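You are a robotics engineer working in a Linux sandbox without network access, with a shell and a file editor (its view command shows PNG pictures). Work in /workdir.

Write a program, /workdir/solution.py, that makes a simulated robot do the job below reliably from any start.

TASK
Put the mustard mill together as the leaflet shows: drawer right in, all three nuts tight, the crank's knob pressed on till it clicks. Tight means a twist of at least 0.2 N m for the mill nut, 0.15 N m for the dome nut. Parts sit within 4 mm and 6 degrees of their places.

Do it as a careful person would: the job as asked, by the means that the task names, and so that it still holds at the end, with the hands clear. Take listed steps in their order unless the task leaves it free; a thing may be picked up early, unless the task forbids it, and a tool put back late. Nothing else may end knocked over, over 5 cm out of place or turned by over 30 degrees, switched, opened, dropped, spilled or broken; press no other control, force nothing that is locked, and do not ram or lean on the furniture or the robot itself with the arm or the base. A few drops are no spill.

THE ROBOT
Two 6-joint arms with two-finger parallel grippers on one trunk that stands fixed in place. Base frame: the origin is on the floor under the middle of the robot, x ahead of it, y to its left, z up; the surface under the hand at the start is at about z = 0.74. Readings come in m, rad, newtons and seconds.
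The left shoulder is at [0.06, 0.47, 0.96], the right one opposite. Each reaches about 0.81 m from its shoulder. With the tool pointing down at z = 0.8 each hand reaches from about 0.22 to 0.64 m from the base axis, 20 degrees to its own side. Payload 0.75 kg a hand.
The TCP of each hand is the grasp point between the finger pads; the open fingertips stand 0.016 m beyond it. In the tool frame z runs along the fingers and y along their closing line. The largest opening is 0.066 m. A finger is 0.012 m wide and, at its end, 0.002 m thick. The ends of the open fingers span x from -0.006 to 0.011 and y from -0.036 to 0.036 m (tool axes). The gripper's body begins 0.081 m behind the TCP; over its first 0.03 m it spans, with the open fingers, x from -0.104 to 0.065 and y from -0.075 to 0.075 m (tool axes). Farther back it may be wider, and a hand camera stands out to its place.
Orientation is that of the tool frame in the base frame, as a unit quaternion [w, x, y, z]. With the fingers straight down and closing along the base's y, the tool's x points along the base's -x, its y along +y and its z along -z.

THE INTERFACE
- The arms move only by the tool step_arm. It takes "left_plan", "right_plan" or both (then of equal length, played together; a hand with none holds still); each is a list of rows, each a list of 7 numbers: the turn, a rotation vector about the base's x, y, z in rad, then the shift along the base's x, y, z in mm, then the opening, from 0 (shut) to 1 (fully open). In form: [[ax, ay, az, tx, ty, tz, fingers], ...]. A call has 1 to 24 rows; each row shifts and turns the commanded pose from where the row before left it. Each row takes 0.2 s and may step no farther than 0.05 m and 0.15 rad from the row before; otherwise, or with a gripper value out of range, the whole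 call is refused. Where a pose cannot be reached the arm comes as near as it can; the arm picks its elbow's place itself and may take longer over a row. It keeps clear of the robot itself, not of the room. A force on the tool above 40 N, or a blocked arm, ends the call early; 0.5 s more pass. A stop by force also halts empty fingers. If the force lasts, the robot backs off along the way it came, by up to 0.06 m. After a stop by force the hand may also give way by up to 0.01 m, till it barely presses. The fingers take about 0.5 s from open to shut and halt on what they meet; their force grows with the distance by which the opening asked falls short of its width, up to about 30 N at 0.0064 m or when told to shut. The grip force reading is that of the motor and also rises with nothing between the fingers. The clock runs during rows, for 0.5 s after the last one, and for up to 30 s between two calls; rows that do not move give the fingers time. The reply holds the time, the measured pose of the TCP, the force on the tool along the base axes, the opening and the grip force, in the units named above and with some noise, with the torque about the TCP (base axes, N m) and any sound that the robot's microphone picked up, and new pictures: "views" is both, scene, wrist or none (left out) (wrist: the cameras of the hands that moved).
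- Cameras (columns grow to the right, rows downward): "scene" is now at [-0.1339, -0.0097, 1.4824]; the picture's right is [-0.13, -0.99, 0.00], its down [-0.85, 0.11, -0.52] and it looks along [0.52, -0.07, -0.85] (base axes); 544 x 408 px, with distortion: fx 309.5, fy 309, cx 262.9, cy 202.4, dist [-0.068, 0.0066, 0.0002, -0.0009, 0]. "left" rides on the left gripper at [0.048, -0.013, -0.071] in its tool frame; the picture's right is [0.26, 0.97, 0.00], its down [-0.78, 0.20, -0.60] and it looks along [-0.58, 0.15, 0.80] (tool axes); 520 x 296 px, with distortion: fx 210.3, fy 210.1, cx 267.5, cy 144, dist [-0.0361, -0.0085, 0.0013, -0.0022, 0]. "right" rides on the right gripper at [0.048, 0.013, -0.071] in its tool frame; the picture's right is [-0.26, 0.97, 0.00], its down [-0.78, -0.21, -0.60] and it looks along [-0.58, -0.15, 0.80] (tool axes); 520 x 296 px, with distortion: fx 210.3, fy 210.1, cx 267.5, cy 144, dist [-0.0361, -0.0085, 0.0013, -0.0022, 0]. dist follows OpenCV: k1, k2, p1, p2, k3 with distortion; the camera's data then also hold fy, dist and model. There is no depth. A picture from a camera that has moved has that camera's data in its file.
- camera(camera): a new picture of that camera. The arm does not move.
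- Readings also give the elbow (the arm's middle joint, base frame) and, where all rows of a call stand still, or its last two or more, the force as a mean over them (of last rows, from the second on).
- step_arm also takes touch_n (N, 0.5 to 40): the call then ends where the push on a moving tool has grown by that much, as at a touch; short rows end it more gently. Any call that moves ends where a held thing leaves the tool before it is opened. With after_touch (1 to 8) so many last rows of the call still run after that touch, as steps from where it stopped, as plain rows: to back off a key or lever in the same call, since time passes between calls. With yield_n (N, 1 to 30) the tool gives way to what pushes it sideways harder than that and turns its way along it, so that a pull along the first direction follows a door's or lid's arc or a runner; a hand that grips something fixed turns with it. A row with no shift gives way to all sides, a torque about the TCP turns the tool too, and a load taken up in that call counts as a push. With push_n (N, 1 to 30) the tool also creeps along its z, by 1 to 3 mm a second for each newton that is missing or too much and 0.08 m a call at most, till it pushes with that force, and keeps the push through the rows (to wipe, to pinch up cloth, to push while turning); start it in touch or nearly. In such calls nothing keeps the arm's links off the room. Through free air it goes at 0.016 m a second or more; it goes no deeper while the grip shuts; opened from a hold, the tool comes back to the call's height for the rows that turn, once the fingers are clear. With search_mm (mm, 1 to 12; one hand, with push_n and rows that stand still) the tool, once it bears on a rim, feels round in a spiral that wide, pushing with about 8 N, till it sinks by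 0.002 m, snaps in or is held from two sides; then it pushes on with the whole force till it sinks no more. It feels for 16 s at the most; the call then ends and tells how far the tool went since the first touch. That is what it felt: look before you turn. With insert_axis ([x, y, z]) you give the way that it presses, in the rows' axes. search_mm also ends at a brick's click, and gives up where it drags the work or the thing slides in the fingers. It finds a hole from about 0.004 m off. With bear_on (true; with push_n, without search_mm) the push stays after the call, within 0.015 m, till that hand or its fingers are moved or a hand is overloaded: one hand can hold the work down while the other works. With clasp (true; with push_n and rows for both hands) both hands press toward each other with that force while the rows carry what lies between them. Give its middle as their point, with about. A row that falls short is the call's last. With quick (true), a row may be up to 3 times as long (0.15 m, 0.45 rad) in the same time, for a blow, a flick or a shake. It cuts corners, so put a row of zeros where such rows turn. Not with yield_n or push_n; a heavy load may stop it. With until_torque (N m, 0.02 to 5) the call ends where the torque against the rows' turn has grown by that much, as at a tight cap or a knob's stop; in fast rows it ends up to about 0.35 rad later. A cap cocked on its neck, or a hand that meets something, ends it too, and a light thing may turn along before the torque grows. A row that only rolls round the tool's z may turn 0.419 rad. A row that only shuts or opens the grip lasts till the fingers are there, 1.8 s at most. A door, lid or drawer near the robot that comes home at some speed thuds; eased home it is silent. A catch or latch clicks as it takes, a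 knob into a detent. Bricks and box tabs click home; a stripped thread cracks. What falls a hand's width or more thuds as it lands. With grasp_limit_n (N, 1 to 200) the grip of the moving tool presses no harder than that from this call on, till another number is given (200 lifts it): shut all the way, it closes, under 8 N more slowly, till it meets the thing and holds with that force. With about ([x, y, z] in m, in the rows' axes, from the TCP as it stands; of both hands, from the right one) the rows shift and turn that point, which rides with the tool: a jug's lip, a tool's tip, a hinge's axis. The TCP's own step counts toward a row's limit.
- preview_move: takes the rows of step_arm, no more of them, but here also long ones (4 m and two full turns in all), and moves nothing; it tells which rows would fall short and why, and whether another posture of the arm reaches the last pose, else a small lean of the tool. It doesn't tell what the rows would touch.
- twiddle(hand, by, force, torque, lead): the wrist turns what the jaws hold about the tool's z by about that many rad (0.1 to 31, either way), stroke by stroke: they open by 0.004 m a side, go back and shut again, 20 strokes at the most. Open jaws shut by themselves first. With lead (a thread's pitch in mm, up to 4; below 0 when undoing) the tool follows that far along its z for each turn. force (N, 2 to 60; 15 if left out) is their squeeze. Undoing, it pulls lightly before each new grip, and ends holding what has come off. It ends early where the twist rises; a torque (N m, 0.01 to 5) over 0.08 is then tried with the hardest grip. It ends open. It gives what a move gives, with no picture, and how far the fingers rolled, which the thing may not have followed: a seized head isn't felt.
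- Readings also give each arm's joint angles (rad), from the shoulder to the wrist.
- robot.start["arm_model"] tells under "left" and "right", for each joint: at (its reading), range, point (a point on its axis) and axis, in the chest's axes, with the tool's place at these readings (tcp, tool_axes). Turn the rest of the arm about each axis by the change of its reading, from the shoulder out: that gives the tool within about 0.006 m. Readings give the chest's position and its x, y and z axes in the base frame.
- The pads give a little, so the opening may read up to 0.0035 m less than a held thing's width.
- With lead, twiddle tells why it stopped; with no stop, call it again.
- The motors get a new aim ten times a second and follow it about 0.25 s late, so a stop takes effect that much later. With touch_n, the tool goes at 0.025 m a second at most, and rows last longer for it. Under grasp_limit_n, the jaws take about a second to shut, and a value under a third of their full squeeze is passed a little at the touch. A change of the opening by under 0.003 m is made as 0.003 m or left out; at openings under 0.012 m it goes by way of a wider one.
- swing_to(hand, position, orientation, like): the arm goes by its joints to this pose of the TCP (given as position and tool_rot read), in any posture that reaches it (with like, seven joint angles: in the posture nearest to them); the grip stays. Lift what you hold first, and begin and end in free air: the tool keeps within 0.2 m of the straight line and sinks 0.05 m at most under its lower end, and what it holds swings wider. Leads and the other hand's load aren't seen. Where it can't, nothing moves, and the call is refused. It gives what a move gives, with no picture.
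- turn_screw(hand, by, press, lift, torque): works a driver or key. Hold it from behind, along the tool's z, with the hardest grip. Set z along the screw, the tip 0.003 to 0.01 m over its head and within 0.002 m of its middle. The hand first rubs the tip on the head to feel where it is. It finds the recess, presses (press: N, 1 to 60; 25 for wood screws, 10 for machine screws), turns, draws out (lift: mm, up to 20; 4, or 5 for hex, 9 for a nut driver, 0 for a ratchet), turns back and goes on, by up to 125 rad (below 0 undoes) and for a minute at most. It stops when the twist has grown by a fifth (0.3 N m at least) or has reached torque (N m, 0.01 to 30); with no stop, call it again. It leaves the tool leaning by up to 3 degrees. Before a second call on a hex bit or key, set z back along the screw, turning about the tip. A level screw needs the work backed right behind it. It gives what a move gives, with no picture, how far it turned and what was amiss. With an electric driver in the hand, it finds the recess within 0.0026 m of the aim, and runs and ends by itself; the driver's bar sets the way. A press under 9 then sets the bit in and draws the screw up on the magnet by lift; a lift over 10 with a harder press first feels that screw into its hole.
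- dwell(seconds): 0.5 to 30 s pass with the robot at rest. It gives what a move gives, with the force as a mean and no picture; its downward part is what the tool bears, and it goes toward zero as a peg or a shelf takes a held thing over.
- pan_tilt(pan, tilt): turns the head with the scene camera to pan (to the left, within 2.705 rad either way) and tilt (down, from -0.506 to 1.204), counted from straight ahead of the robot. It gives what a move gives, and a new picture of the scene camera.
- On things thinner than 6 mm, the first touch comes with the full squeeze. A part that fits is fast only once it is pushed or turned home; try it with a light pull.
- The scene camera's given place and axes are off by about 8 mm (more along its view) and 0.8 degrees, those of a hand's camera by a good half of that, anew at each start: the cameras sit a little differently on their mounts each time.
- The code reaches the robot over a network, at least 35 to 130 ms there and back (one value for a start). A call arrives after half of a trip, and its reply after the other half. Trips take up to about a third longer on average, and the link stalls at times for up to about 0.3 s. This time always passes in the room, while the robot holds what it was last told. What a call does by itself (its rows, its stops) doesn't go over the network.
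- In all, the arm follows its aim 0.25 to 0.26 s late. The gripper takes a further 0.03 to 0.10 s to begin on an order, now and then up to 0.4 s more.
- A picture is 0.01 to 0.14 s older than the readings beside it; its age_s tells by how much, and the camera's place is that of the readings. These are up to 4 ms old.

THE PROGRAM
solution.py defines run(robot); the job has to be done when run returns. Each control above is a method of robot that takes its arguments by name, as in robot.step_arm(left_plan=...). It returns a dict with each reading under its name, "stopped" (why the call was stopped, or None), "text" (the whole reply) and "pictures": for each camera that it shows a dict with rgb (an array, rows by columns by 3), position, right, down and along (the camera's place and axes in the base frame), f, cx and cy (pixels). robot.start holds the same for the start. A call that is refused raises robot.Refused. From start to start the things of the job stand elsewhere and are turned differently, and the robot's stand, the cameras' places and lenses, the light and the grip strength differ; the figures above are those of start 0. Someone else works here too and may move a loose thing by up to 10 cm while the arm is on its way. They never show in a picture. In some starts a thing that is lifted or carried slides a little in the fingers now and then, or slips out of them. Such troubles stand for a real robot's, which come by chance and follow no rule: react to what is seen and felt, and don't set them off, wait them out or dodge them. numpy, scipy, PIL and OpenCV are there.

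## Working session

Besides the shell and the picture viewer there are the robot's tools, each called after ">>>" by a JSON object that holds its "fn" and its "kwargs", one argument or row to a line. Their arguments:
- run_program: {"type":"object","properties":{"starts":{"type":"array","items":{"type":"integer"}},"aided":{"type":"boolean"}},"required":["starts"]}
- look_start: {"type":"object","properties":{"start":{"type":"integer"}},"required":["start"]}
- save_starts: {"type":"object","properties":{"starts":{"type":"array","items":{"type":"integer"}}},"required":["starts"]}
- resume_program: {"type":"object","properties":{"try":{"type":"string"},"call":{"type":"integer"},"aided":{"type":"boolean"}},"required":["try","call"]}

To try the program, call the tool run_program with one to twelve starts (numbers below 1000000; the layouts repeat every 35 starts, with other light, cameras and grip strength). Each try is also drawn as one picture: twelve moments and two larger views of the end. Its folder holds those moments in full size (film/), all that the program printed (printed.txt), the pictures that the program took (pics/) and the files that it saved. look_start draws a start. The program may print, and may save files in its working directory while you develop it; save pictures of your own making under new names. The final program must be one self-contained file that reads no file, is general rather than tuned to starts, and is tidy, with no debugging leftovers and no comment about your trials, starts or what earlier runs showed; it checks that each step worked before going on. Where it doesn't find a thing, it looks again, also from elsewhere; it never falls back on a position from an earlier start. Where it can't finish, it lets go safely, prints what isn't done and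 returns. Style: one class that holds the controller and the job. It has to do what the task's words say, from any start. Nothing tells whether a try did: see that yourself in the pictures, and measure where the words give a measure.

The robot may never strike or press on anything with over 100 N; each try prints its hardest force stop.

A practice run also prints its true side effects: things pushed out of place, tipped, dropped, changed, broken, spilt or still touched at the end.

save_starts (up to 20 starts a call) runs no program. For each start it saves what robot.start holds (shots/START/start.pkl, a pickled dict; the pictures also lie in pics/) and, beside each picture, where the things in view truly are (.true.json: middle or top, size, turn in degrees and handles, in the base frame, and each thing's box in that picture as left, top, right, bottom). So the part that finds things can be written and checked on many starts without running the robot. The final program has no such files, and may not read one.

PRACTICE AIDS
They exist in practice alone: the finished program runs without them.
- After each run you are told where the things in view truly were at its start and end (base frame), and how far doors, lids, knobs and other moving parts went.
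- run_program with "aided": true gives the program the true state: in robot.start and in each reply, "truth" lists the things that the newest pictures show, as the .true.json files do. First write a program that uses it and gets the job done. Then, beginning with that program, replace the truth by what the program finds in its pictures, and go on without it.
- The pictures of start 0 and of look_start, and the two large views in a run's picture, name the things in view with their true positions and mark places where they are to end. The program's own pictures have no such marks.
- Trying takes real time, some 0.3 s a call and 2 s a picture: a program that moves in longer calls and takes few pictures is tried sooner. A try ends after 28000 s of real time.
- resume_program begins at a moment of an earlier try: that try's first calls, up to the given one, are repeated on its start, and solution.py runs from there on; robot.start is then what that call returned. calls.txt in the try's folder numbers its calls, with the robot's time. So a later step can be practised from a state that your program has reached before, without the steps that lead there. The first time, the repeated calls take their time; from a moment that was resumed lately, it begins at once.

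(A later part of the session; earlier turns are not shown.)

```bash
cd /workdir && ls && cat mk.sh && wc -l src/* && cat src/f_motion.py
```

```text
body_items.pkl
body_items2.pkl
crop.py
dev.py
dry_a.txt
dry_b.txt
e10.py
e11.py
e12.py
e3.py
e4.py
e5.py
e6.py
e7.py
e8.py
e9.py
ev.sh
f0.py
f1.py
f2.py
f3.py
f4.py
f5.py
fits.py
lg.sh
lint.py
log.txt
m_body.py
mk.sh
mont.py
old
p1.txt
p2.txt
part_items.pkl
pics
plot.py
runs
shots
solution.py
src
start0
t1.py
t_b.py
t_ba.py
t_ba2.py
t_c2.py
t_ck.py
t_col.py
t_d.py
t_det.py
t_drv.py
t_drv2.py
t_dry.py
t_i.py
t_i2.py
t_ik.py
t_ik2.py
t_ik3.py
t_k.py
t_lf.py
t_lf2.py
t_m.py
t_mis.py
t_o.py
t_p.py
t_plan.py
t_q.py
t_r.py
t_range.py
t_reg.py
t_st.py
t_st2.py
t_st3.py
t_st4.py
t_st5.py
t_tr.py
t_trim.py
t_v.py
t_x.py
tab.py
x_dev.py
x_exp.py
zo.py
zoom.py
cat src/[a-k]*_*.py x_dev.py $1 > solution.py; python3 lint.py solution.py
   343 src/a_geom.py
   129 src/b_fit.py
    53 src/c0_hand.py
   102 src/d_arm.py
   144 src/d_parts.py
   156 src/d_search.py
   191 src/e_belief.py
   159 src/f_motion.py
   252 src/g_handle.py
   175 src/h_screw.py
   130 src/i_find.py
   106 src/j_job.py
  1940 total

    # ------------------------------------------------------------ moving

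    SCALE, GAIN, LEAST, SKIP = 1, 1, 1, 0.4

    def joints_to(self, hand, tool, near=PARKED):
        """The joint readings at which the tool truly has this pose."""
        joints = joints_for(inverse(self.where(hand + ' shoulder')) @ tool @ inverse(self.poses[hand]), near)
        return None if joints is None else joints - self.arms[hand].offsets

    def take_command(self, hand):
        """Makes the arm's aim known, by sending it to where it is."""
        self.arms[hand].aim = tool_at(self.arms[hand].joints)
        with contextlib.suppress(self.robot.Refused):
            self.call('swing_to', hand=hand, position=self.readings[hand + '_position'],
                      orientation=self.readings[hand + '_tool_rot'], like=self.readings[hand + '_joint angles'])

    def send(self, hand, aims):
        arm, rows = self.arms[hand], []
        for aim in aims:
            count = int(max(np.divide(apart(aim, arm.aim), (48, 8)))) + 1
            change = np.concatenate([vector_of(aim[:3, :3] @ arm.aim[:3, :3].T), aim[:3, 3] - arm.aim[:3, 3]])
            rows += [[*change / count, arm.opening / WIDEST]] * count
            arm.aim = aim
        for part in np.array_split(np.array(rows), -(-len(rows) // 24)):
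            reply = self.call('step_arm', **{hand + '_plan': part.tolist()})
            if reply['stopped'] or 'out of reach' in reply['text']:
                arm.aim = tool_at(arm.joints)
                if not arm.load and 'left the tool' in reply['text']:
                    return  # the fingers slid round a tight nut
                raise RuntimeError(f"the {hand} arm {reply['stopped'] or 'fell short'}")

    def drive(self, hand, path, free=True, force=(0, 0, 0)):
        """Leads the joints along a path, aiming each beyond it by what it sags and sticks, and by what the force takes.

        Slight turns of the aim are left out, as the wrist follows them roughly. A move in free air teaches the rest of the lag.
        """
        arm, aims = self.arms[hand], [self.arms[hand].aim]
        last, load_kg = arm.joints.copy(), kind_of(arm.load).kg if arm.load else 0
        for joints in path:
            frames = joint_frames(joints)
            wanted = joints + joint_torques(frames, frames[-1][:3, 3], force) / STIFFNESS
            moving = np.abs(wanted - last) > self.LEAST * LEAST_TURN
            arm.sides[moving], last[moving] = np.sign(wanted - last)[moving], wanted[moving]
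            sag, band = joint_play(frames, load_kg)
            band = band * self.SCALE
            aims.append(tool_at(wanted - sag + arm.sides * band + arm.trim))
            if apart(*aims[-2:])[1] < self.SKIP:
                aims[-1][:3, :3] = aims[-2][:3, :3]
        self.send(hand, aims[1:])
        if free:
            trim = joints_for(arm.aim, arm.joints) - arm.joints + sag - arm.sides * band
            arm.trim = np.clip(arm.trim + self.GAIN * (trim - arm.trim), -0.025, 0.025)
        elif np.linalg.norm(self.where(hand)[:2, 3]) < 120:
            self.loosen('board', 0.001 * SHOVED)
        if arm.load:
            carry = adjoint(inverse(self.poses[arm.load]))
            self.loosen(arm.load, 0.05 * carry @ GRIPPED @ carry.T)

    def follow(self, hand, tools, **options):
        path = [self.arms[hand].joints]
        for tool in tools:
            path.append(self.joints_to(hand, tool, path[-1]))
            if path[-1] is None:
                raise RuntimeError(f'the {hand} arm is out of reach')
        self.drive(hand, path[1:], **options)

    def tip(self, hand):
        """The point of the tool's frame that has to be exact: the foot of what it holds, or else the pads' middle."""
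        load = self.arms[hand].load
        return self.poses[load][:3, 3] if load else PAD

    def slide(self, hand, tool, pace=8.0, leeway=0.7, **options):
        """Moves the tip straight to where this tool pose has it, by about pace a row; turns within the leeway are left out."""
        start = self.where(hand)
        if apart(start, tool)[1] < leeway:
            tool = pose(apply(tool, self.tip(hand)) - apply(start, self.tip(hand))) @ start
        count = int(1.3 * max(apart(start, tool)) / pace) + 1
        self.follow(hand, [between(start, tool, np.sin(np.pi / 2 * (i + 1) / count)) for i in range(count)], **options)

    def steer(self, hand, tool, within=0.5, pace=8.0):
        """Slides to a pose in free air till the tip is there."""
        for _ in range(4):
            self.slide(hand, tool, pace)
            if np.linalg.norm(apply(tool, self.tip(hand)) - apply(self.where(hand), self.tip(hand))) < within:
                return

    def set_opening(self, hand, opening):
        """Sets the fingers, and waits till they are there or have shut on something."""
        arm = self.arms[hand]
        arm.opening = float(np.clip(opening, 0, WIDEST))
        for _ in range(3):
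            self.send(hand, [arm.aim])
            wider = self.width(hand) - arm.opening
            if abs(wider) < 2.5 or wider > 0 and self.readings[hand + '_gripper_force'] > 15:
                return

    def grip(self, hand, name, width):
        for _ in range(3):
            self.set_opening(hand, 0)
            if -4.5 < self.width(hand) - width < 2.5:
                return
        raise RuntimeError(f'the grip missed the {name}')

    def obstacles(self, but=(), hand=None, tools=()):
        """The solids and the surface points of all that stands about, and of a hand where it is and at further tool poses."""
        names = [name for name in sorted(self.parts) if name not in but and self.parents[name] != OTHER.get(hand, '')]
        board, trunk = self.where('board'), moved(TRUNK, self.where('base'))
        solids = [bare(MILL), moved(bare(join(FIXTURES, self.leaflet)), board), bare(trunk)]
        solids += [moved(bare(kind_of(name).shape), self.where(name)) for name in names]
        points = [MILL_SKIN, apply(board, FIXTURES_SKIN), apply(board, self.leaflet.points), trunk.points]
        points += [apply(self.where(name), kind_of(name).skin) for name in names]
        for tool in [self.where(hand), *tools] if hand else []:
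            solids.append(moved(bare(gripper(round(self.width(hand)))), tool))
            points.append(apply(tool, hand_skin(round(self.width(hand)))))
        return join(*solids), np.concatenate(points)

    def clearance(self, hand, joints, body, obstacles):
        """How far the hand's body and its forearm stay from the ground, and from all else."""
        frames = self.where(hand + ' shoulder') @ np.array(joint_frames(joints + self.arms[hand].offsets))
        tool, (solids, points) = frames[-1] @ self.poses[hand], obstacles
        corners, near = apply(tool, body.points), apply(inverse(tool), points)
        near = near[(np.abs(near - (-20, 0, -55)) < (130, 100, 200)).all(1)]
        return gap(GROUND, apply(inverse(self.where('board')), corners)), min(gap(body, near), gap(solids, corners), gap(FOREARM_SOLID, apply(inverse(frames[3]), points[::3])))

    def route(self, hand, goal):
        """Postures to pass on a clear way to the goal's joints: straight if it can be, else drawn back or arched, else roundabout."""
        arm, obstacles = self.arms[hand], self.obstacles(hand=OTHER[hand])
        body = gripper(round(max(arm.opening, self.width(hand))))
        if arm.load:
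            points = apply(self.poses[arm.load], kind_of(arm.load).skin)
            spread = unit(np.array(list(itertools.product((-1, 0, 1), repeat=3))))
            body = join(body, solid(points[np.unique((points @ spread.T).argmax(0))]))
        ends = [min(self.clearance(hand, q, body, obstacles)) for q in (arm.joints, goal)]
        chance, arch = np.random.default_rng(0), np.array([0, -1, 0, 0, 0.5, 0])
        for attempt in range(200):
            back, shares = ((0, (0, 1)), (0, (0.3, 0.7)), (60, (0, 1)))[attempt % 3]
            first, last = (drawn_back(q, back) for q in (arm.joints, goal))
            stops = [first + s * (last - first) + 0.06 * min(attempt // 3, 8) * arch for s in shares]
            if attempt > 26:
                stops = [q + chance.normal(0, (0.2, 0.15, 0.3, 0.2, 0.2, 0.3)) for q in stops]
            way = [arm.joints, first, *stops, last, goal]
            path = joint_path(way, 12.0)
            slope = 2 * np.arange(len(path)) - 1.5
            wanted = np.minimum(np.minimum(ends[0] + slope, ends[1] + slope[::-1]), 20)
            if all((LIMITS[:, 0] < q).all() and (q < LIMITS[:, 1]).all() and q[2] > 0.33 for q in stops) and all(
                    min(self.clearance(hand, path[i], body, obstacles)) > wanted[i] for i in chance.permutation(len(path))):
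                return way
        raise RuntimeError(f'the {hand} arm has no clear way')

    def travel(self, hand, tool=None):
        """Takes the hand on a clear way to a tool pose, or to its parking place."""
        goal = PARKED if tool is None else self.joints_to(hand, tool)
        if tool is None and np.abs(self.arms[hand].joints - PARKED).max() < 0.1:
            return
        if goal is None:
            raise RuntimeError(f'the {hand} arm is out of reach')
        self.arms[hand].trim *= 0.5
        self.drive(hand, joint_path(self.route(hand, goal), 28.0, eased=True)[1:])
```

```bash
cd /workdir && cat src/g_handle.py
```

```text
    # ------------------------------------------------------------ choosing holds

    def burden(self, hand, stations, obstacles, bound=np.inf):
        """How hard it is for the hand to take up these (tool pose, opening); infinite if it can't, or if over the bound."""
        postures = [self.joints_to(hand, tool) for tool, _ in stations]
        cost, rooms = max(map(strain, postures)), np.full(2, np.inf)
        for joints, (_, opening) in zip(postures, stations):
            if cost >= bound or rooms.min() < 1.5:
                return np.inf
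            rooms = np.minimum(rooms, self.clearance(hand, joints, gripper(round(opening)), obstacles))
        return cost + 4 * np.exp((1.5 - rooms) / 3).sum() if rooms.min() >= 1.5 else np.inf

    def easiest(self, hand, options, stations_of, obstacles):
        """Of several tool poses the index of the one whose stations are easiest, and its burden."""
        strains = [strain(self.joints_to(hand, tool)) for tool in options]
        best, least = None, np.inf
        for i in np.argsort(strains):
            if strains[i] < least:
                cost = self.burden(hand, stations_of(options[i]), obstacles, least)
                best, least = (i, cost) if cost < least else (best, least)
        return best, least

    def takings(self, name, lying_at, obstacles, among=None):
        """For each (hand, number of the hold) that can pick the part up: the burden, and the hold as it lies on the part."""
        kind_, found = kind_of(name), {}
        lying_at = raised(lying_at, max(-gap(GROUND, apply(inverse(self.where('board')) @ lying_at, kind_.skin)), 0))
        for hand, number in itertools.product(HANDS, range(len(kind_.holds))) if among is None else among:
            hold = kind_.holds[number]
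            twins, opening = [twin @ hold.tool for twin in kind_.twins], min(hold.width + OPEN_TO_TAKE, WIDEST)
            best, cost = self.easiest(hand, [lying_at @ tool for tool in twins], lambda tool: [
                (backed(tool, back), opening) for back in (0, 15, STANDOFF)] + [(raised(tool, 25), opening)], obstacles)
            if best is not None:
                found[hand, number] = cost + hold.cost + 3 * self.tried[name, hand, number], twins[best]
        return found

    def placings(self, name, step, obstacles, among=None):
        """For each (hand, number of the hold) that can bring the part to one of the step's seats: the burden, and the seat."""
        kind_, found, far = kind_of(name), {}, step.clear + HOVER
        seats = [seat @ twin for seat in step.seats for twin in kind_.twins[:len(SPINS)]]
        lane = [pose(out * step.way) for out in np.linspace(far, 0, int(far / 25) + 1, endpoint=False)]
        lane += [pose(rotation=turn(Z, side * step.twist)) for side in (1, -1) if step.twist > 5]
        for hand, number in itertools.product(HANDS, range(len(kind_.holds))) if among is None else among:
            hold = kind_.holds[number]
            opening = min(hold.width + OPEN_TO_LEAVE, WIDEST)
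            best, cost = self.easiest(hand, [seat @ hold.tool for seat in seats], lambda tool: [
                (backed(tool, back), opening) for back in (0, 15, 30, STANDOFF)] + [(out @ tool, hold.width) for out in lane], obstacles)
            if best is not None:
                found[hand, number] = cost, seats[best]
        return found

    def best_carry(self, name, takings, placings, step):
        return cheapest(Carry(takings[key][0] + cost, name, *key, takings[key][1], seat, step)
                        for key, (cost, seat) in placings.items() if key in takings)

    def free_places(self, name, rest, obstacles):
        """Steps that set a part down on the board where it is in nothing's way; those in reach of both hands first."""
        kind_, (solids, points), board = kind_of(name), obstacles, self.where('board')
        spots = apply(board, list(itertools.product(range(BOARD[0] + 30, BOARD[1] - 30, 30), range(-300, 301, 30), [0])))
        room = cKDTree(points * (1, 1, 0)).query(spots)[0]
        if 'drawer' not in [name, *self.fitted]:
            room[np.abs(spots[:, 1]) < 120] = 0
        if name == 'cone' and rest[2, 2] > 0.9 and np.linalg.norm(self.offset(name, board @ CONE_STAND)) > 10:
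            yield Step([board @ CONE_STAND], Z, 6, (6,), on='board')
        sideways = np.abs(spots[:, 1] - self.where('base')[1, 3])
        for i in np.argsort(sideways / 4 + spots[:, 0] / 8 - np.minimum(room, 70)):
            for yaw in range(0, 360 // len(kind_.twins), 30) if rest[2, 2] > 0.9 else range(0, 360, 45):
                seat = pose(spots[i], turn(Z, yaw)) @ rest
                part = apply(seat, kind_.skin)
                if room[i] > 25 and gap(solids, part) > 8 and (apply(inverse(board), part)[:, 0] > BOARD[0]).all() and (
                        cKDTree(part[::5]).query(points[::3], distance_upper_bound=15)[0] > 15).all():
                    yield Step([seat], on='board')

    def plan_aside(self, name, takings, onward, obstacles):
        """The best carry to a free place from which one of the onward holds can take the part, with the cost of both; or None."""
        for rest in kind_of(name).rests[:1 if self.where(name)[2, 2] > 0.9 else 2]:
            options = []
            for step in itertools.islice(self.free_places(name, rest, obstacles), 150):
                further = self.takings(name, step.seats[0], obstacles, onward)
                carry = further and self.best_carry(name, takings, self.placings(name, step, obstacles, takings), step)
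                if carry:
                    options.append(carry._replace(cost=carry.cost + min(cost + onward[key][0] for key, (cost, _) in further.items())))
                if len(options) == 6 or options and step.gates:
                    break
            if options:
                return cheapest(options)
        return None

    def step_for(self, name):
        """The part's step in the mill's frame, less the seat that its like has taken."""
        step = STEPS[sort_of(name)]
        under = pose(CRANK_Z * Z, turn(Z, self.crank_heading())) if step.on == 'crank' and 'crank' in self.fitted else np.eye(4)
        taken = [self.where(other)[:3, 3] for other in self.fitted if other != name and sort_of(other) == sort_of(name)]
        return step._replace(seats=[under @ seat for seat in step.seats if all(np.linalg.norm(seat[:3, 3] - at) > 40 for at in taken)])

    def plan(self, name):
        """The next carry: of the part to its seat, or else to where it can be held better, or else of what is in its way."""
        step, place = self.step_for(name), self.where(name)
        loose = sorted(self.parts - {name, *self.fitted}, key=lambda other: min(
            np.linalg.norm(self.offset(other, m)) for m in (place, pose(step.clear * step.way) @ step.seats[0])))
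        for without in [[]] + [[other] for other in loose[:4]] + [loose[:2], loose[:4]]:
            obstacles = self.obstacles(but=[name, *without])
            takings, placings = self.takings(name, place, obstacles), self.placings(name, step, obstacles)
            carry = self.best_carry(name, takings, placings, step)
            if takings and placings and (not carry or carry.cost > 7):
                carry = cheapest([carry, self.plan_aside(name, takings, placings, obstacles)])
            if carry and not without:
                return carry
            for other in without if carry else []:
                obstacles = self.obstacles(but=[other])
                onward = self.placings(other, self.step_for(other), obstacles)
                carry = self.plan_aside(other, self.takings(other, self.where(other), obstacles), onward, obstacles)
                if carry:
                    return carry._replace(cost=carry.cost + 20)
        return None

    # ------------------------------------------------------------ picking and placing

    def offset(self, name, seat):
        return self.where(name)[:3, 3] - seat[:3, 3]

    def shortfall(self, name):
        """How far a part is from the nearest of its seats, along its way and across it."""
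        step = self.step_for(name)
        offset = min((self.offset(name, seat) for seat in step.seats), key=np.linalg.norm)
        return offset @ step.way, np.linalg.norm(np.cross(offset, step.way))

    def tool_for(self, hand, part):
        """The tool's pose that gives the held part this pose."""
        return part @ inverse(self.poses[self.arms[hand].load])

    def way_out(self, name):
        """The step that would bring a part to where it is now: by its own way if it is in the mill, else from above."""
        step, (along, across) = STEPS[sort_of(name)], self.shortfall(name)
        if across < 9 and -15 < along < step.clear + 5:
            return Step([self.where(name)], step.way, step.clear - along)
        return Step([self.where(name)], Z, 14)

    def lift(self, hand):
        step = self.way_out(self.arms[hand].load)
        self.slide(hand, pose((step.clear + HOVER) * step.way) @ self.where(hand), free=False)

    def pick(self, carry):
        """Closes in on the part by sight, grips it and lifts it."""
        name, hand, arm, hold = carry.name, carry.hand, self.arms[carry.hand], kind_of(carry.name).holds[carry.number]
        arm.opening = min(hold.width + OPEN_TO_TAKE, WIDEST)
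        self.travel(hand, backed(self.where(name) @ carry.taken, STANDOFF))
        self.loosen(name, doubt_of(pose(kind_of(name).middle, self.where(name)[:3, :3].T), (0.5, 0.5, 2), (1.5, 1.5, 0.5)))
        for back in (22, 0):
            if name not in self.look(hand, name):
                raise RuntimeError(f'the {name} is not where it was')
            if not back:
                self.slide(hand, backed(self.where(name) @ carry.taken, 5))
            self.steer(hand, backed(self.where(name) @ carry.taken, back), 1.5 if back else 0.7)
        self.grip(hand, name, hold.width)
        slip = inverse(self.where(hand)) @ self.where(name) @ carry.taken
        slip[1, 3] = 0
        self.believe(name, hand, slip @ inverse(hold.tool), adjoint(hold.tool) @ GRIPPED @ adjoint(hold.tool).T)
        arm.load, arm.grip, arm.way_back = name, self.width(hand), self.way_out(name)
        self.lift(hand)
        if name not in self.look(hand):
            raise RuntimeError(f'the {name} is not seen in the hand')

    def post(self, hand, target, across, lean=55, back=90, tools=()):
        """Posts a free hand where its camera sees the target across a direction, clear of the other hand's tool poses."""
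        obstacles, best, least = self.obstacles(hand=OTHER[hand], tools=tools), None, np.inf
        for azimuth, steeper, farther in itertools.product(range(-180, 180, 15), (25, 10, -5, -20), (0, 40, 80)):
            tool = backed(pose(target, aimed(azimuth, lean - steeper)), back + farther)
            joints, eye = self.joints_to(hand, tool), (tool @ self.poses[hand + ' camera'])[:3, 3]
            cost = strain(joints) + (farther + abs(steeper)) / 40 + 5 * (unit(across) @ unit(target - eye)) ** 2
            if cost < least and min(self.clearance(hand, joints, gripper(WIDEST), obstacles)) > 30 and (
                    (1 - cast(obstacles[0], eye, (target - eye)[None])[0][0]) * np.linalg.norm(target - eye) < 60):
                best, least = tool, cost
        if best is not None:
            self.arms[hand].opening = WIDEST
            self.travel(hand, best)
        return best is not None

    def kept_up(self, seat, step):
        """A seat as it is now: one on the crank swings along with that."""
        return pose(apply(self.where('crank'), (CRANK_ARM, 0, 10)), seat[:3, :3]) if step.on == 'crank' else seat

    def pass_gate(self, name, seat, step, gate, before, watcher):
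        """Brings the held part past a gate; where it catches, it feels round for the way in, backs off and tries again."""
        hand, way, across = self.parents[name], step.way, np.cross(Y, step.way)
        depth = max(gate - 6, -2)

        def tool(out, aside, twist=0):
            return self.tool_for(hand, pose(out * way + aside[0] * Y + aside[1] * across) @ seat @ pose(rotation=turn(Z, twist)))

        for attempt in range(8):
            aside = level(137.5 * attempt) * np.sqrt(max(attempt - 1, 0))
            for out, camera in ((8, hand), (5, watcher), (2.5, None)):
                if camera:
                    self.look(camera, *[name] * (camera != hand), *['crank'] * (step.on == 'crank'))
                    seat = self.kept_up(seat, step)
                self.slide(hand, tool(min(gate + out, before), aside), 5, free=before > gate + 20)
            self.slide(hand, tool(depth, aside), 3, free=False)
            if self.offset(name, seat) @ way > (gate + max(depth, 0)) / 2:
                shares = np.linspace(0, 1, 18 + step.twist)[1:]
                self.follow(hand, [tool(depth, aside + 1.6 * np.sin(np.pi * s) * level(40 * i), step.twist * np.sin(2 * np.pi * s))
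                                   for i, s in enumerate(shares)], free=False)
            if self.offset(name, seat) @ way < (gate + max(depth, 0)) / 2:
                return
            self.slide(hand, tool(min(gate + 13, before), aside), 5, free=False)
        raise RuntimeError(f'the {name} does not go in')

    def place(self, hand, seat, step):
        """Takes the held part to its seat, with the other hand watching where it has to fit; gives the hands that see it."""
        name, watcher, before = self.arms[hand].load, hand, np.inf
        self.travel(hand, self.tool_for(hand, pose((step.clear + HOVER) * step.way) @ seat))
        if step.gates:
            tools = [self.tool_for(hand, seat @ pose(rotation=turn(Z, side * step.twist))) for side in (1, -1)]
            target = seat[:3, 3] + (step.gates[-1] + 5) * step.way
            if self.post(OTHER[hand], target, target - self.where(hand + ' camera')[:3, 3], tools=tools + [backed(tools[0], STANDOFF)]):
                watcher = OTHER[hand]
                self.look(watcher, name)
        self.look(hand)
        if step.clear > max(step.gates, default=0) + 5:
            self.steer(hand, self.tool_for(hand, pose((step.clear + 5) * step.way) @ seat), 1.0)
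        for gate in step.gates:
            self.pass_gate(name, seat, step, gate, before, watcher)
            before = gate - 1
        for out in [3] * (before > 7) + [-2]:
            self.slide(hand, self.tool_for(hand, pose(out * step.way) @ self.kept_up(seat, step)), free=False)
        return sorted({hand, watcher})

    def draw_back(self, hand, opening):
        self.set_opening(hand, opening)
        self.slide(hand, backed(self.where(hand), STANDOFF), free=False)

    def let_go(self, hand, on):
        """Opens the fingers a little and draws them back; the part stays on the thing named."""
        arm, name = self.arms[hand], self.arms[hand].load
        self.believe(name, on, inverse(self.where(on)) @ self.where(name), doubt_of(pose(kind_of(name).middle), 1.5, 1.2))
        arm.load = None
        self.draw_back(hand, self.width(hand) + OPEN_TO_LEAVE + 1.5)

    def move(self, carry):
        """Carries a part, and looks whether it has come to rest as planned."""
        name, hand = carry.name, carry.hand
        self.travel(OTHER[hand])
        self.unsure = name
        self.tried[name, hand, carry.number] += 1
        self.pick(carry)
        cameras = self.place(hand, carry.seat, carry.step)
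        self.let_go(hand, carry.step.on)
        if name == 'crank' and carry.step.on == 'mill':
            self.believe(name, 'mill', self.where(name) @ CRANK_DROOP, 3 * CRANK_PLAY + doubt_of(np.eye(4), 0, 1))
        if not [camera for camera in cameras if name in self.look(camera, name)]:
            raise RuntimeError(f'the {name} is not where it was put')
        self.unsure = None
```

```bash
cd /workdir && cat src/h_screw.py src/j_job.py
```

```text
    # ------------------------------------------------------------ screwing and pressing

    def easy_run(self, hand, tools, opening, obstacles):
        """Through how many of the tool poses the hand can go at ease, free to draw back; less a little for the strain."""
        joints, count = self.joints_to(hand, tools[0]), 0
        for tool in tools:
            joints = self.joints_to(hand, tool, PARKED if joints is None else joints)
            if strain(joints) > 3 or strain(self.joints_to(hand, backed(tool, STANDOFF), joints)) > 8 or (
                    min(self.clearance(hand, joints, gripper(opening), obstacles)) < 2):
                break
            count += 1 - strain(joints) / 3 / len(tools)
        return count

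    def longest_arc(self, hand, tool_of, opening, obstacles):
        """The longest clockwise run of azimuths, up to 150 degrees, through which the hand can go at ease."""
        best, start = np.zeros(0), 180
        while start > -180:
            azimuths = start - 5 * np.arange(31)
            count = int(np.ceil(self.easy_run(hand, [tool_of(azimuth) for azimuth in azimuths], opening, obstacles)))
            best, start = max(best, azimuths[:count], key=len), start - 5 * (count + 1)
        return best

    def twist_after(self, hand, name, tools):
        """Goes through the tool poses; gives the torque then read against a clockwise turn of the nut, in N m."""
        self.follow(hand, tools, free=False)
        lever = (self.where(hand)[:3, 3] - self.where(name)[:3, 3]) / 1000
        return (self.readings[hand + '_ft_torque'] + np.cross(lever, self.readings[hand + '_force']))[2]

    def tighten(self, name, hands):
        """Runs a nut down its thread stroke by stroke, till three grips in a row have met the twist at which it is tight.

        A first stroke with open fingers tells how much of the twist read is the arm's own friction. As that varies along the arc,
        each of the three grips has to meet the twist farther along it.
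        """
        (seat_z, tight), opening, marks = THREADS[sort_of(name)], 36, [name] + ['crank'] * ('crank' in self.fitted)

        def tool(azimuth, lean, z=None):
            x, y, now = self.where(name)[:3, 3]
            return pose((x, y, 12.5 + (now if z is None else z)), aimed(azimuth, lean)) @ pose(-PAD)

        arcs = [(self.longest_arc(hand, lambda azimuth: tool(azimuth, lean, seat_z + 1), opening,
                                  self.obstacles([name], OTHER[hand] if len(hands) == 1 else None)), hand, lean)
                for hand in hands for lean in (0, 15, 25, 30, 35, 40, 45, 50)]
        arc, hand, lean = max(arcs, key=lambda option: len(option[0]))
        if len(arc) < 7:
            raise RuntimeError(f'no hand can turn the {name}')
        if len(hands) > 1:
            self.travel(OTHER[hand])
        self.arms[hand].opening, self.unsure = opening, name
        self.travel(hand, backed(tool(arc[0], lean), 30))
        if name not in self.look(hand, *marks):
            raise RuntimeError(f'the {name} is not on its thread')
        self.steer(hand, tool(arc[0], lean), 1.5)
        friction = np.median([self.twist_after(hand, name, [tool(azimuth, lean) for azimuth in leg]) for leg in np.array_split(arc[1:], 5)])
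        first, turned, reached, firm = self.where(name)[2, 3], 0, arc[-1], 0
        self.note('friction', hand, lean, arc[0], arc[-1], friction)
        while firm < 3:
            if turned > 3600 or turned > 1080 and self.where(name)[2, 3] > max(first - PITCH, seat_z + 3):
                raise RuntimeError(f'the {name} does not get tight')
            way_back = np.linspace(reached, arc[0], int((arc[0] - reached) / 7) + 2)
            self.follow(hand, [tool(azimuth, lean) for azimuth in way_back[1:]])
            self.look(hand, *marks)
            self.steer(hand, tool(arc[0], lean), 1.0)
            self.grip(hand, name, 26)
            top, twists = self.where(name)[2, 3], []
            legs = np.array_split(arc[1:], len(arc) // 2 if firm or top < seat_z + 1 else 1)
            for count, leg in enumerate(legs):
                twist = self.twist_after(hand, name, [tool(azimuth, lean, top - (1.5 if turned < 400 else 0.5)) for azimuth in leg])
                met, reached = twist - friction > tight and count >= min(2 * firm, len(legs) // 2) or self.readings['stopped'], leg[-1]
                twists.append(twist - friction)
                if met:
                    break
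            self.note('STROKE', turned, f'gap {top - seat_z:.2f}', (np.array(twists) * 100).round().astype(int), self.readings['stopped'] or '', truth=marks)
            if self.readings['stopped']:
                reached = min(arc, key=lambda azimuth: apart(tool(azimuth, lean), self.where(hand))[1])
            turned, firm = turned + arc[0] - reached, firm + 1 if met and top < seat_z + 2.5 else 0
            self.set_opening(hand, opening)
            self.poses[name][2, 3] = max(top - PITCH * (arc[0] - reached) / 360, seat_z)
            self.loosen(name, doubt_of(np.eye(4), 0, (0.03, 0.03, 0.25)))
            self.look(hand, *marks)
        self.draw_back(hand, opening)
        self.unsure = None

    def crank_heading(self):
        return heading(self.where('crank')[:3, 0]) % 360

    def lead_crank(self, goal, hands):
        """Turns the crank toward an azimuth, as far as one of the hands can, with the open fingers astride its end; gives that hand."""
        def tool(azimuth, lean, skew):
            end = CRANK_ARM * level(azimuth) + (CRANK_Z + (4 if 'dome nut' in self.done else -1)) * Z
            return backed(pose(end, aimed(azimuth + 180 + skew, lean)) @ pose(-PAD), -5)

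        def way():
            return np.linspace(self.crank_heading(), goal, int(abs(goal - self.crank_heading()) / 4) + 2)

        obstacles = self.obstacles(but=['crank', 'knob'])
        runs = {(hand, lean, skew): self.easy_run(hand, [backed(tool(way()[0], lean, skew), STANDOFF)] + [
            tool(azimuth, lean, skew) for azimuth in way()], 40, obstacles) - abs(skew) / 200 - abs(lean - 58) / 100
            for hand in hands for lean in (45, 58, 70) for skew in (-30, -15, 0, 15, 30)}
        hand, *slant = best = max(runs, key=runs.get)
        self.note('LEAD', best, runs[best], len(way()))
        if runs[best] < 1:
            raise RuntimeError('no hand can turn the crank')
        end = way()[min(round(runs[best] - 0.6), len(way())) - 1]
        self.travel(OTHER[hand])
        self.arms[hand].opening = 40
        self.travel(hand, backed(tool(self.crank_heading(), *slant), STANDOFF))
        for back in (25, 0):
            self.check_crank(hand)
            self.steer(hand, backed(tool(self.crank_heading(), *slant), back), 1.0)
        self.set_opening(hand, 28 if 'knob' in self.fitted else 25)
        goal = end + np.sign(end - self.crank_heading())
        self.follow(hand, [tool(azimuth, *slant) for azimuth in way()], free=False)
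        reached = min(way(), key=lambda azimuth: apart(tool(azimuth, *slant), self.where(hand))[0])
        self.poses['crank'] = pose(rotation=turn(Z, reached - self.crank_heading())) @ self.poses['crank']
        self.look(hand, 'crank')
        return hand

    def check_crank(self, hand):
        """Looks whether the crank stands on the mill as thought; if not, takes the swing that fits best for the next try."""
        if 'crank' in self.look(hand, 'crank'):
            return
        swung, matches = [pose(rotation=turn(Z, swing)) @ self.poses['crank'] for swing in range(0, 360, 10)], []
        for self.poses['crank'] in swung:
            found = self.measure(hand, self.view.picture, 'crank')[0]
            matches.append(found.match * min(found.count / 60, 1))
        self.poses['crank'] = swung[np.argmax(matches) * (max(matches) > 0.5)]
        raise RuntimeError('the crank is not where it was')

    def point_crank(self):
        """Turns the crank to where the leaflet shows it."""
        for _ in range(6):
            if abs(self.crank_heading() - CRANK_SHOWN) < 3:
                return
            hand = self.lead_crank(CRANK_SHOWN, HANDS)
            self.draw_back(hand, 40)
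            self.check_crank(hand)
        raise RuntimeError('the crank does not stay as the leaflet shows it')

    def press_knob(self):
        """Presses on the knob with the shut fingertips, harder and harder till it clicks."""
        def tool(azimuth, lean, above):
            top = self.where('knob')[:3, 3] + (KNOB_TOP + above) * Z
            return pose(top, aimed(azimuth, lean)) @ pose((-PAD[0] - 5 * (lean > 0), 0, -15))

        obstacles = self.obstacles(but=['knob'])
        cost, hand, *slant = min(
            (self.burden(hand, [(tool(azimuth, lean, above), 0) for above in (-8, 25)], obstacles) + lean / 10, hand, azimuth, lean)
            for hand, lean, azimuth in itertools.product(HANDS, (0, 15, 25, 35, 45), range(0, 360, 15)))
        self.note('PRESS', cost, hand, slant)
        if cost == np.inf:
            raise RuntimeError('no hand can press the knob')
        self.travel(OTHER[hand])
        self.arms[hand].opening, self.unsure = WIDEST, 'knob'
        self.travel(hand, tool(*slant, 25))
        if 'knob' not in self.look(hand, 'crank', 'knob'):
            raise RuntimeError('the knob is not on its pin')
        self.set_opening(hand, 0)
        self.steer(hand, tool(*slant, 5), 0.7)
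        self.slide(hand, tool(*slant, -1), 3, free=False)
        for force in range(4, 53, 4):
            self.follow(hand, [tool(*slant, -1)] * 2, free=False, force=-force * Z)
            self.note('force', force, np.array(self.readings[hand + '_force']))
            if self.clicked() or self.readings[hand + '_force'][2] > 33:
                break
        self.slide(hand, tool(*slant, 25), free=False)
        self.set_opening(hand, WIDEST)
        self.loosen('knob', doubt_of(np.eye(4), 1, (0.5, 0.5, 2)))
        if 'knob' not in self.look(hand, 'crank', 'knob') or not self.clicked():
            raise RuntimeError('the knob does not click')
        self.unsure = None

    def clicked(self):
        return any(word in sound for sound in self.sounds for word in ('snap', 'click'))

    # ------------------------------------------------------------ the job

    def seated(self, name):
        """Whether a part is on its seat; a nut, anywhere on its thread; the crank droops till its nut is on."""
        along, across = self.shortfall(name)
        deepest = -12 if sort_of(name) in THREADS else -4
        highest, tilt = (6.5, 22) if name == 'crank' else (3.5, 16 if sort_of(name) in TURNING else 6)
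        return deepest < along < highest and across < 4 and angle_between(self.where(name)[:3, 2], Z) < tilt

    def secure(self, name):
        """Takes a seated part to be one with the mill, and screws or presses it home if it needs that."""
        if name not in self.fitted:
            step, m = self.step_for(name), self.where(name)
            seat = min(step.seats, key=lambda seat: np.linalg.norm(self.offset(name, seat)))[:3, 3]
            place = (*seat[:2], m[2, 3]) if sort_of(name) in TURNING else m[:3, 3] * (1, 1, 0) + seat * Z
            m = pose(place, m[:3, :3] if name == 'crank' else turn_between(m[:3, 2], Z) @ m[:3, :3])
            self.believe(name, step.on, inverse(self.where(step.on)) @ m, doubt_of(np.eye(4), 0.3, (0.5, 0.5, 0.5)))
            self.fitted.append(name)
        if sort_of(name) == 'mill nut':
            self.tighten(name, HANDS)
        elif name == 'dome nut':
            self.lead_crank(CRANK_HELD, ['left'])
            self.tighten(name, ['right'])
            self.believe('crank', 'mill', pose(CRANK_Z * Z, turn(Z, self.crank_heading())), doubt_of(np.eye(4), 0.5, 0.3))
            self.draw_back('left', 40)
        elif name == 'knob' and not self.clicked():
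            self.press_knob()
        self.done.append(name)

    def put_on(self, sort):
        """Carries parts till all of this sort are home."""
        for _ in range(10):
            names = [name for name in PARTS if sort_of(name) == sort and name not in self.done]
            if not names:
                return
            self.find_parts()
            seated = [name for name in names if name in self.fitted or self.seated(name)]
            if seated:
                self.secure(seated[0])
                continue
            carry = cheapest(self.plan(name) for name in names)
            if not carry:
                self.unsure = names[0]
                raise RuntimeError(f'no hand can bring the {sort} to its place')
            self.sounds.clear()
            self.move(carry)
        raise RuntimeError(f'the {sort} does not stay in its place')

    def recover(self):
        """Gets both hands out of what they were at. A part still held goes back; the one in question is to be found anew."""
        for hand in sorted(HANDS, key=lambda hand: bool(self.arms[hand].load)):
            arm = self.arms[hand]
            if arm.load and self.width(hand) > max(arm.grip - 4, arm.grip / 2):
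                self.lift(hand)
                self.take_command(hand)
                self.place(hand, arm.way_back.seats[0], arm.way_back)
                self.let_go(hand, 'board')
            elif arm.load:
                name, arm.load = arm.load, None
                m = self.lie_of(name)
                self.believe(name, 'board', raised(m, -apply(m, kind_of(name).skin)[:, 2].min()), np.eye(6))
                self.draw_back(hand, arm.grip + OPEN_TO_LEAVE)
            elif min(self.clearance(hand, arm.joints, gripper(round(self.width(hand))), self.obstacles())) < 20:
                self.draw_back(hand, max(self.width(hand) + OPEN_TO_LEAVE, arm.opening))
            self.take_command(hand)
            self.travel(hand)
            self.take_command(hand)
        self.parts.discard(self.unsure)
        self.fitted, self.unsure = [name for name in self.fitted if name in self.parts], None

    def persist(self, action, *arguments):
        """Tries a step of the job again after each trouble."""
        for attempt in range(7):
            try:
                if attempt:
                    self.recover()
                return action(*arguments)
            except (RuntimeError, self.robot.Refused) as trouble:
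                print(f'Trouble: {trouble}.')
                self.note('TROUBLE', trouble)
        raise RuntimeError('the trouble lasts')

    def assemble(self):
        try:
            self.persist(self.find_mill)
            for sort in STEPS:
                if sort == 'knob':
                    self.persist(self.point_crank)
                self.persist(self.put_on, sort)
            self.persist(self.point_crank)
            print('The mustard mill is put together.')
        except RuntimeError as trouble:
            undone = [name for name in PARTS if name not in self.done] or ['turning the crank as the leaflet shows it']
            print(f"Stopped, as {trouble}. Not done: {', '.join(undone)}.")
        with contextlib.suppress(RuntimeError):
            self.persist(self.recover)

    def note(self, *a, **k):
        pass

    def note_finds(self, *a, **k):
        pass


def run(robot):
    MillAssembler(robot).assemble()
```

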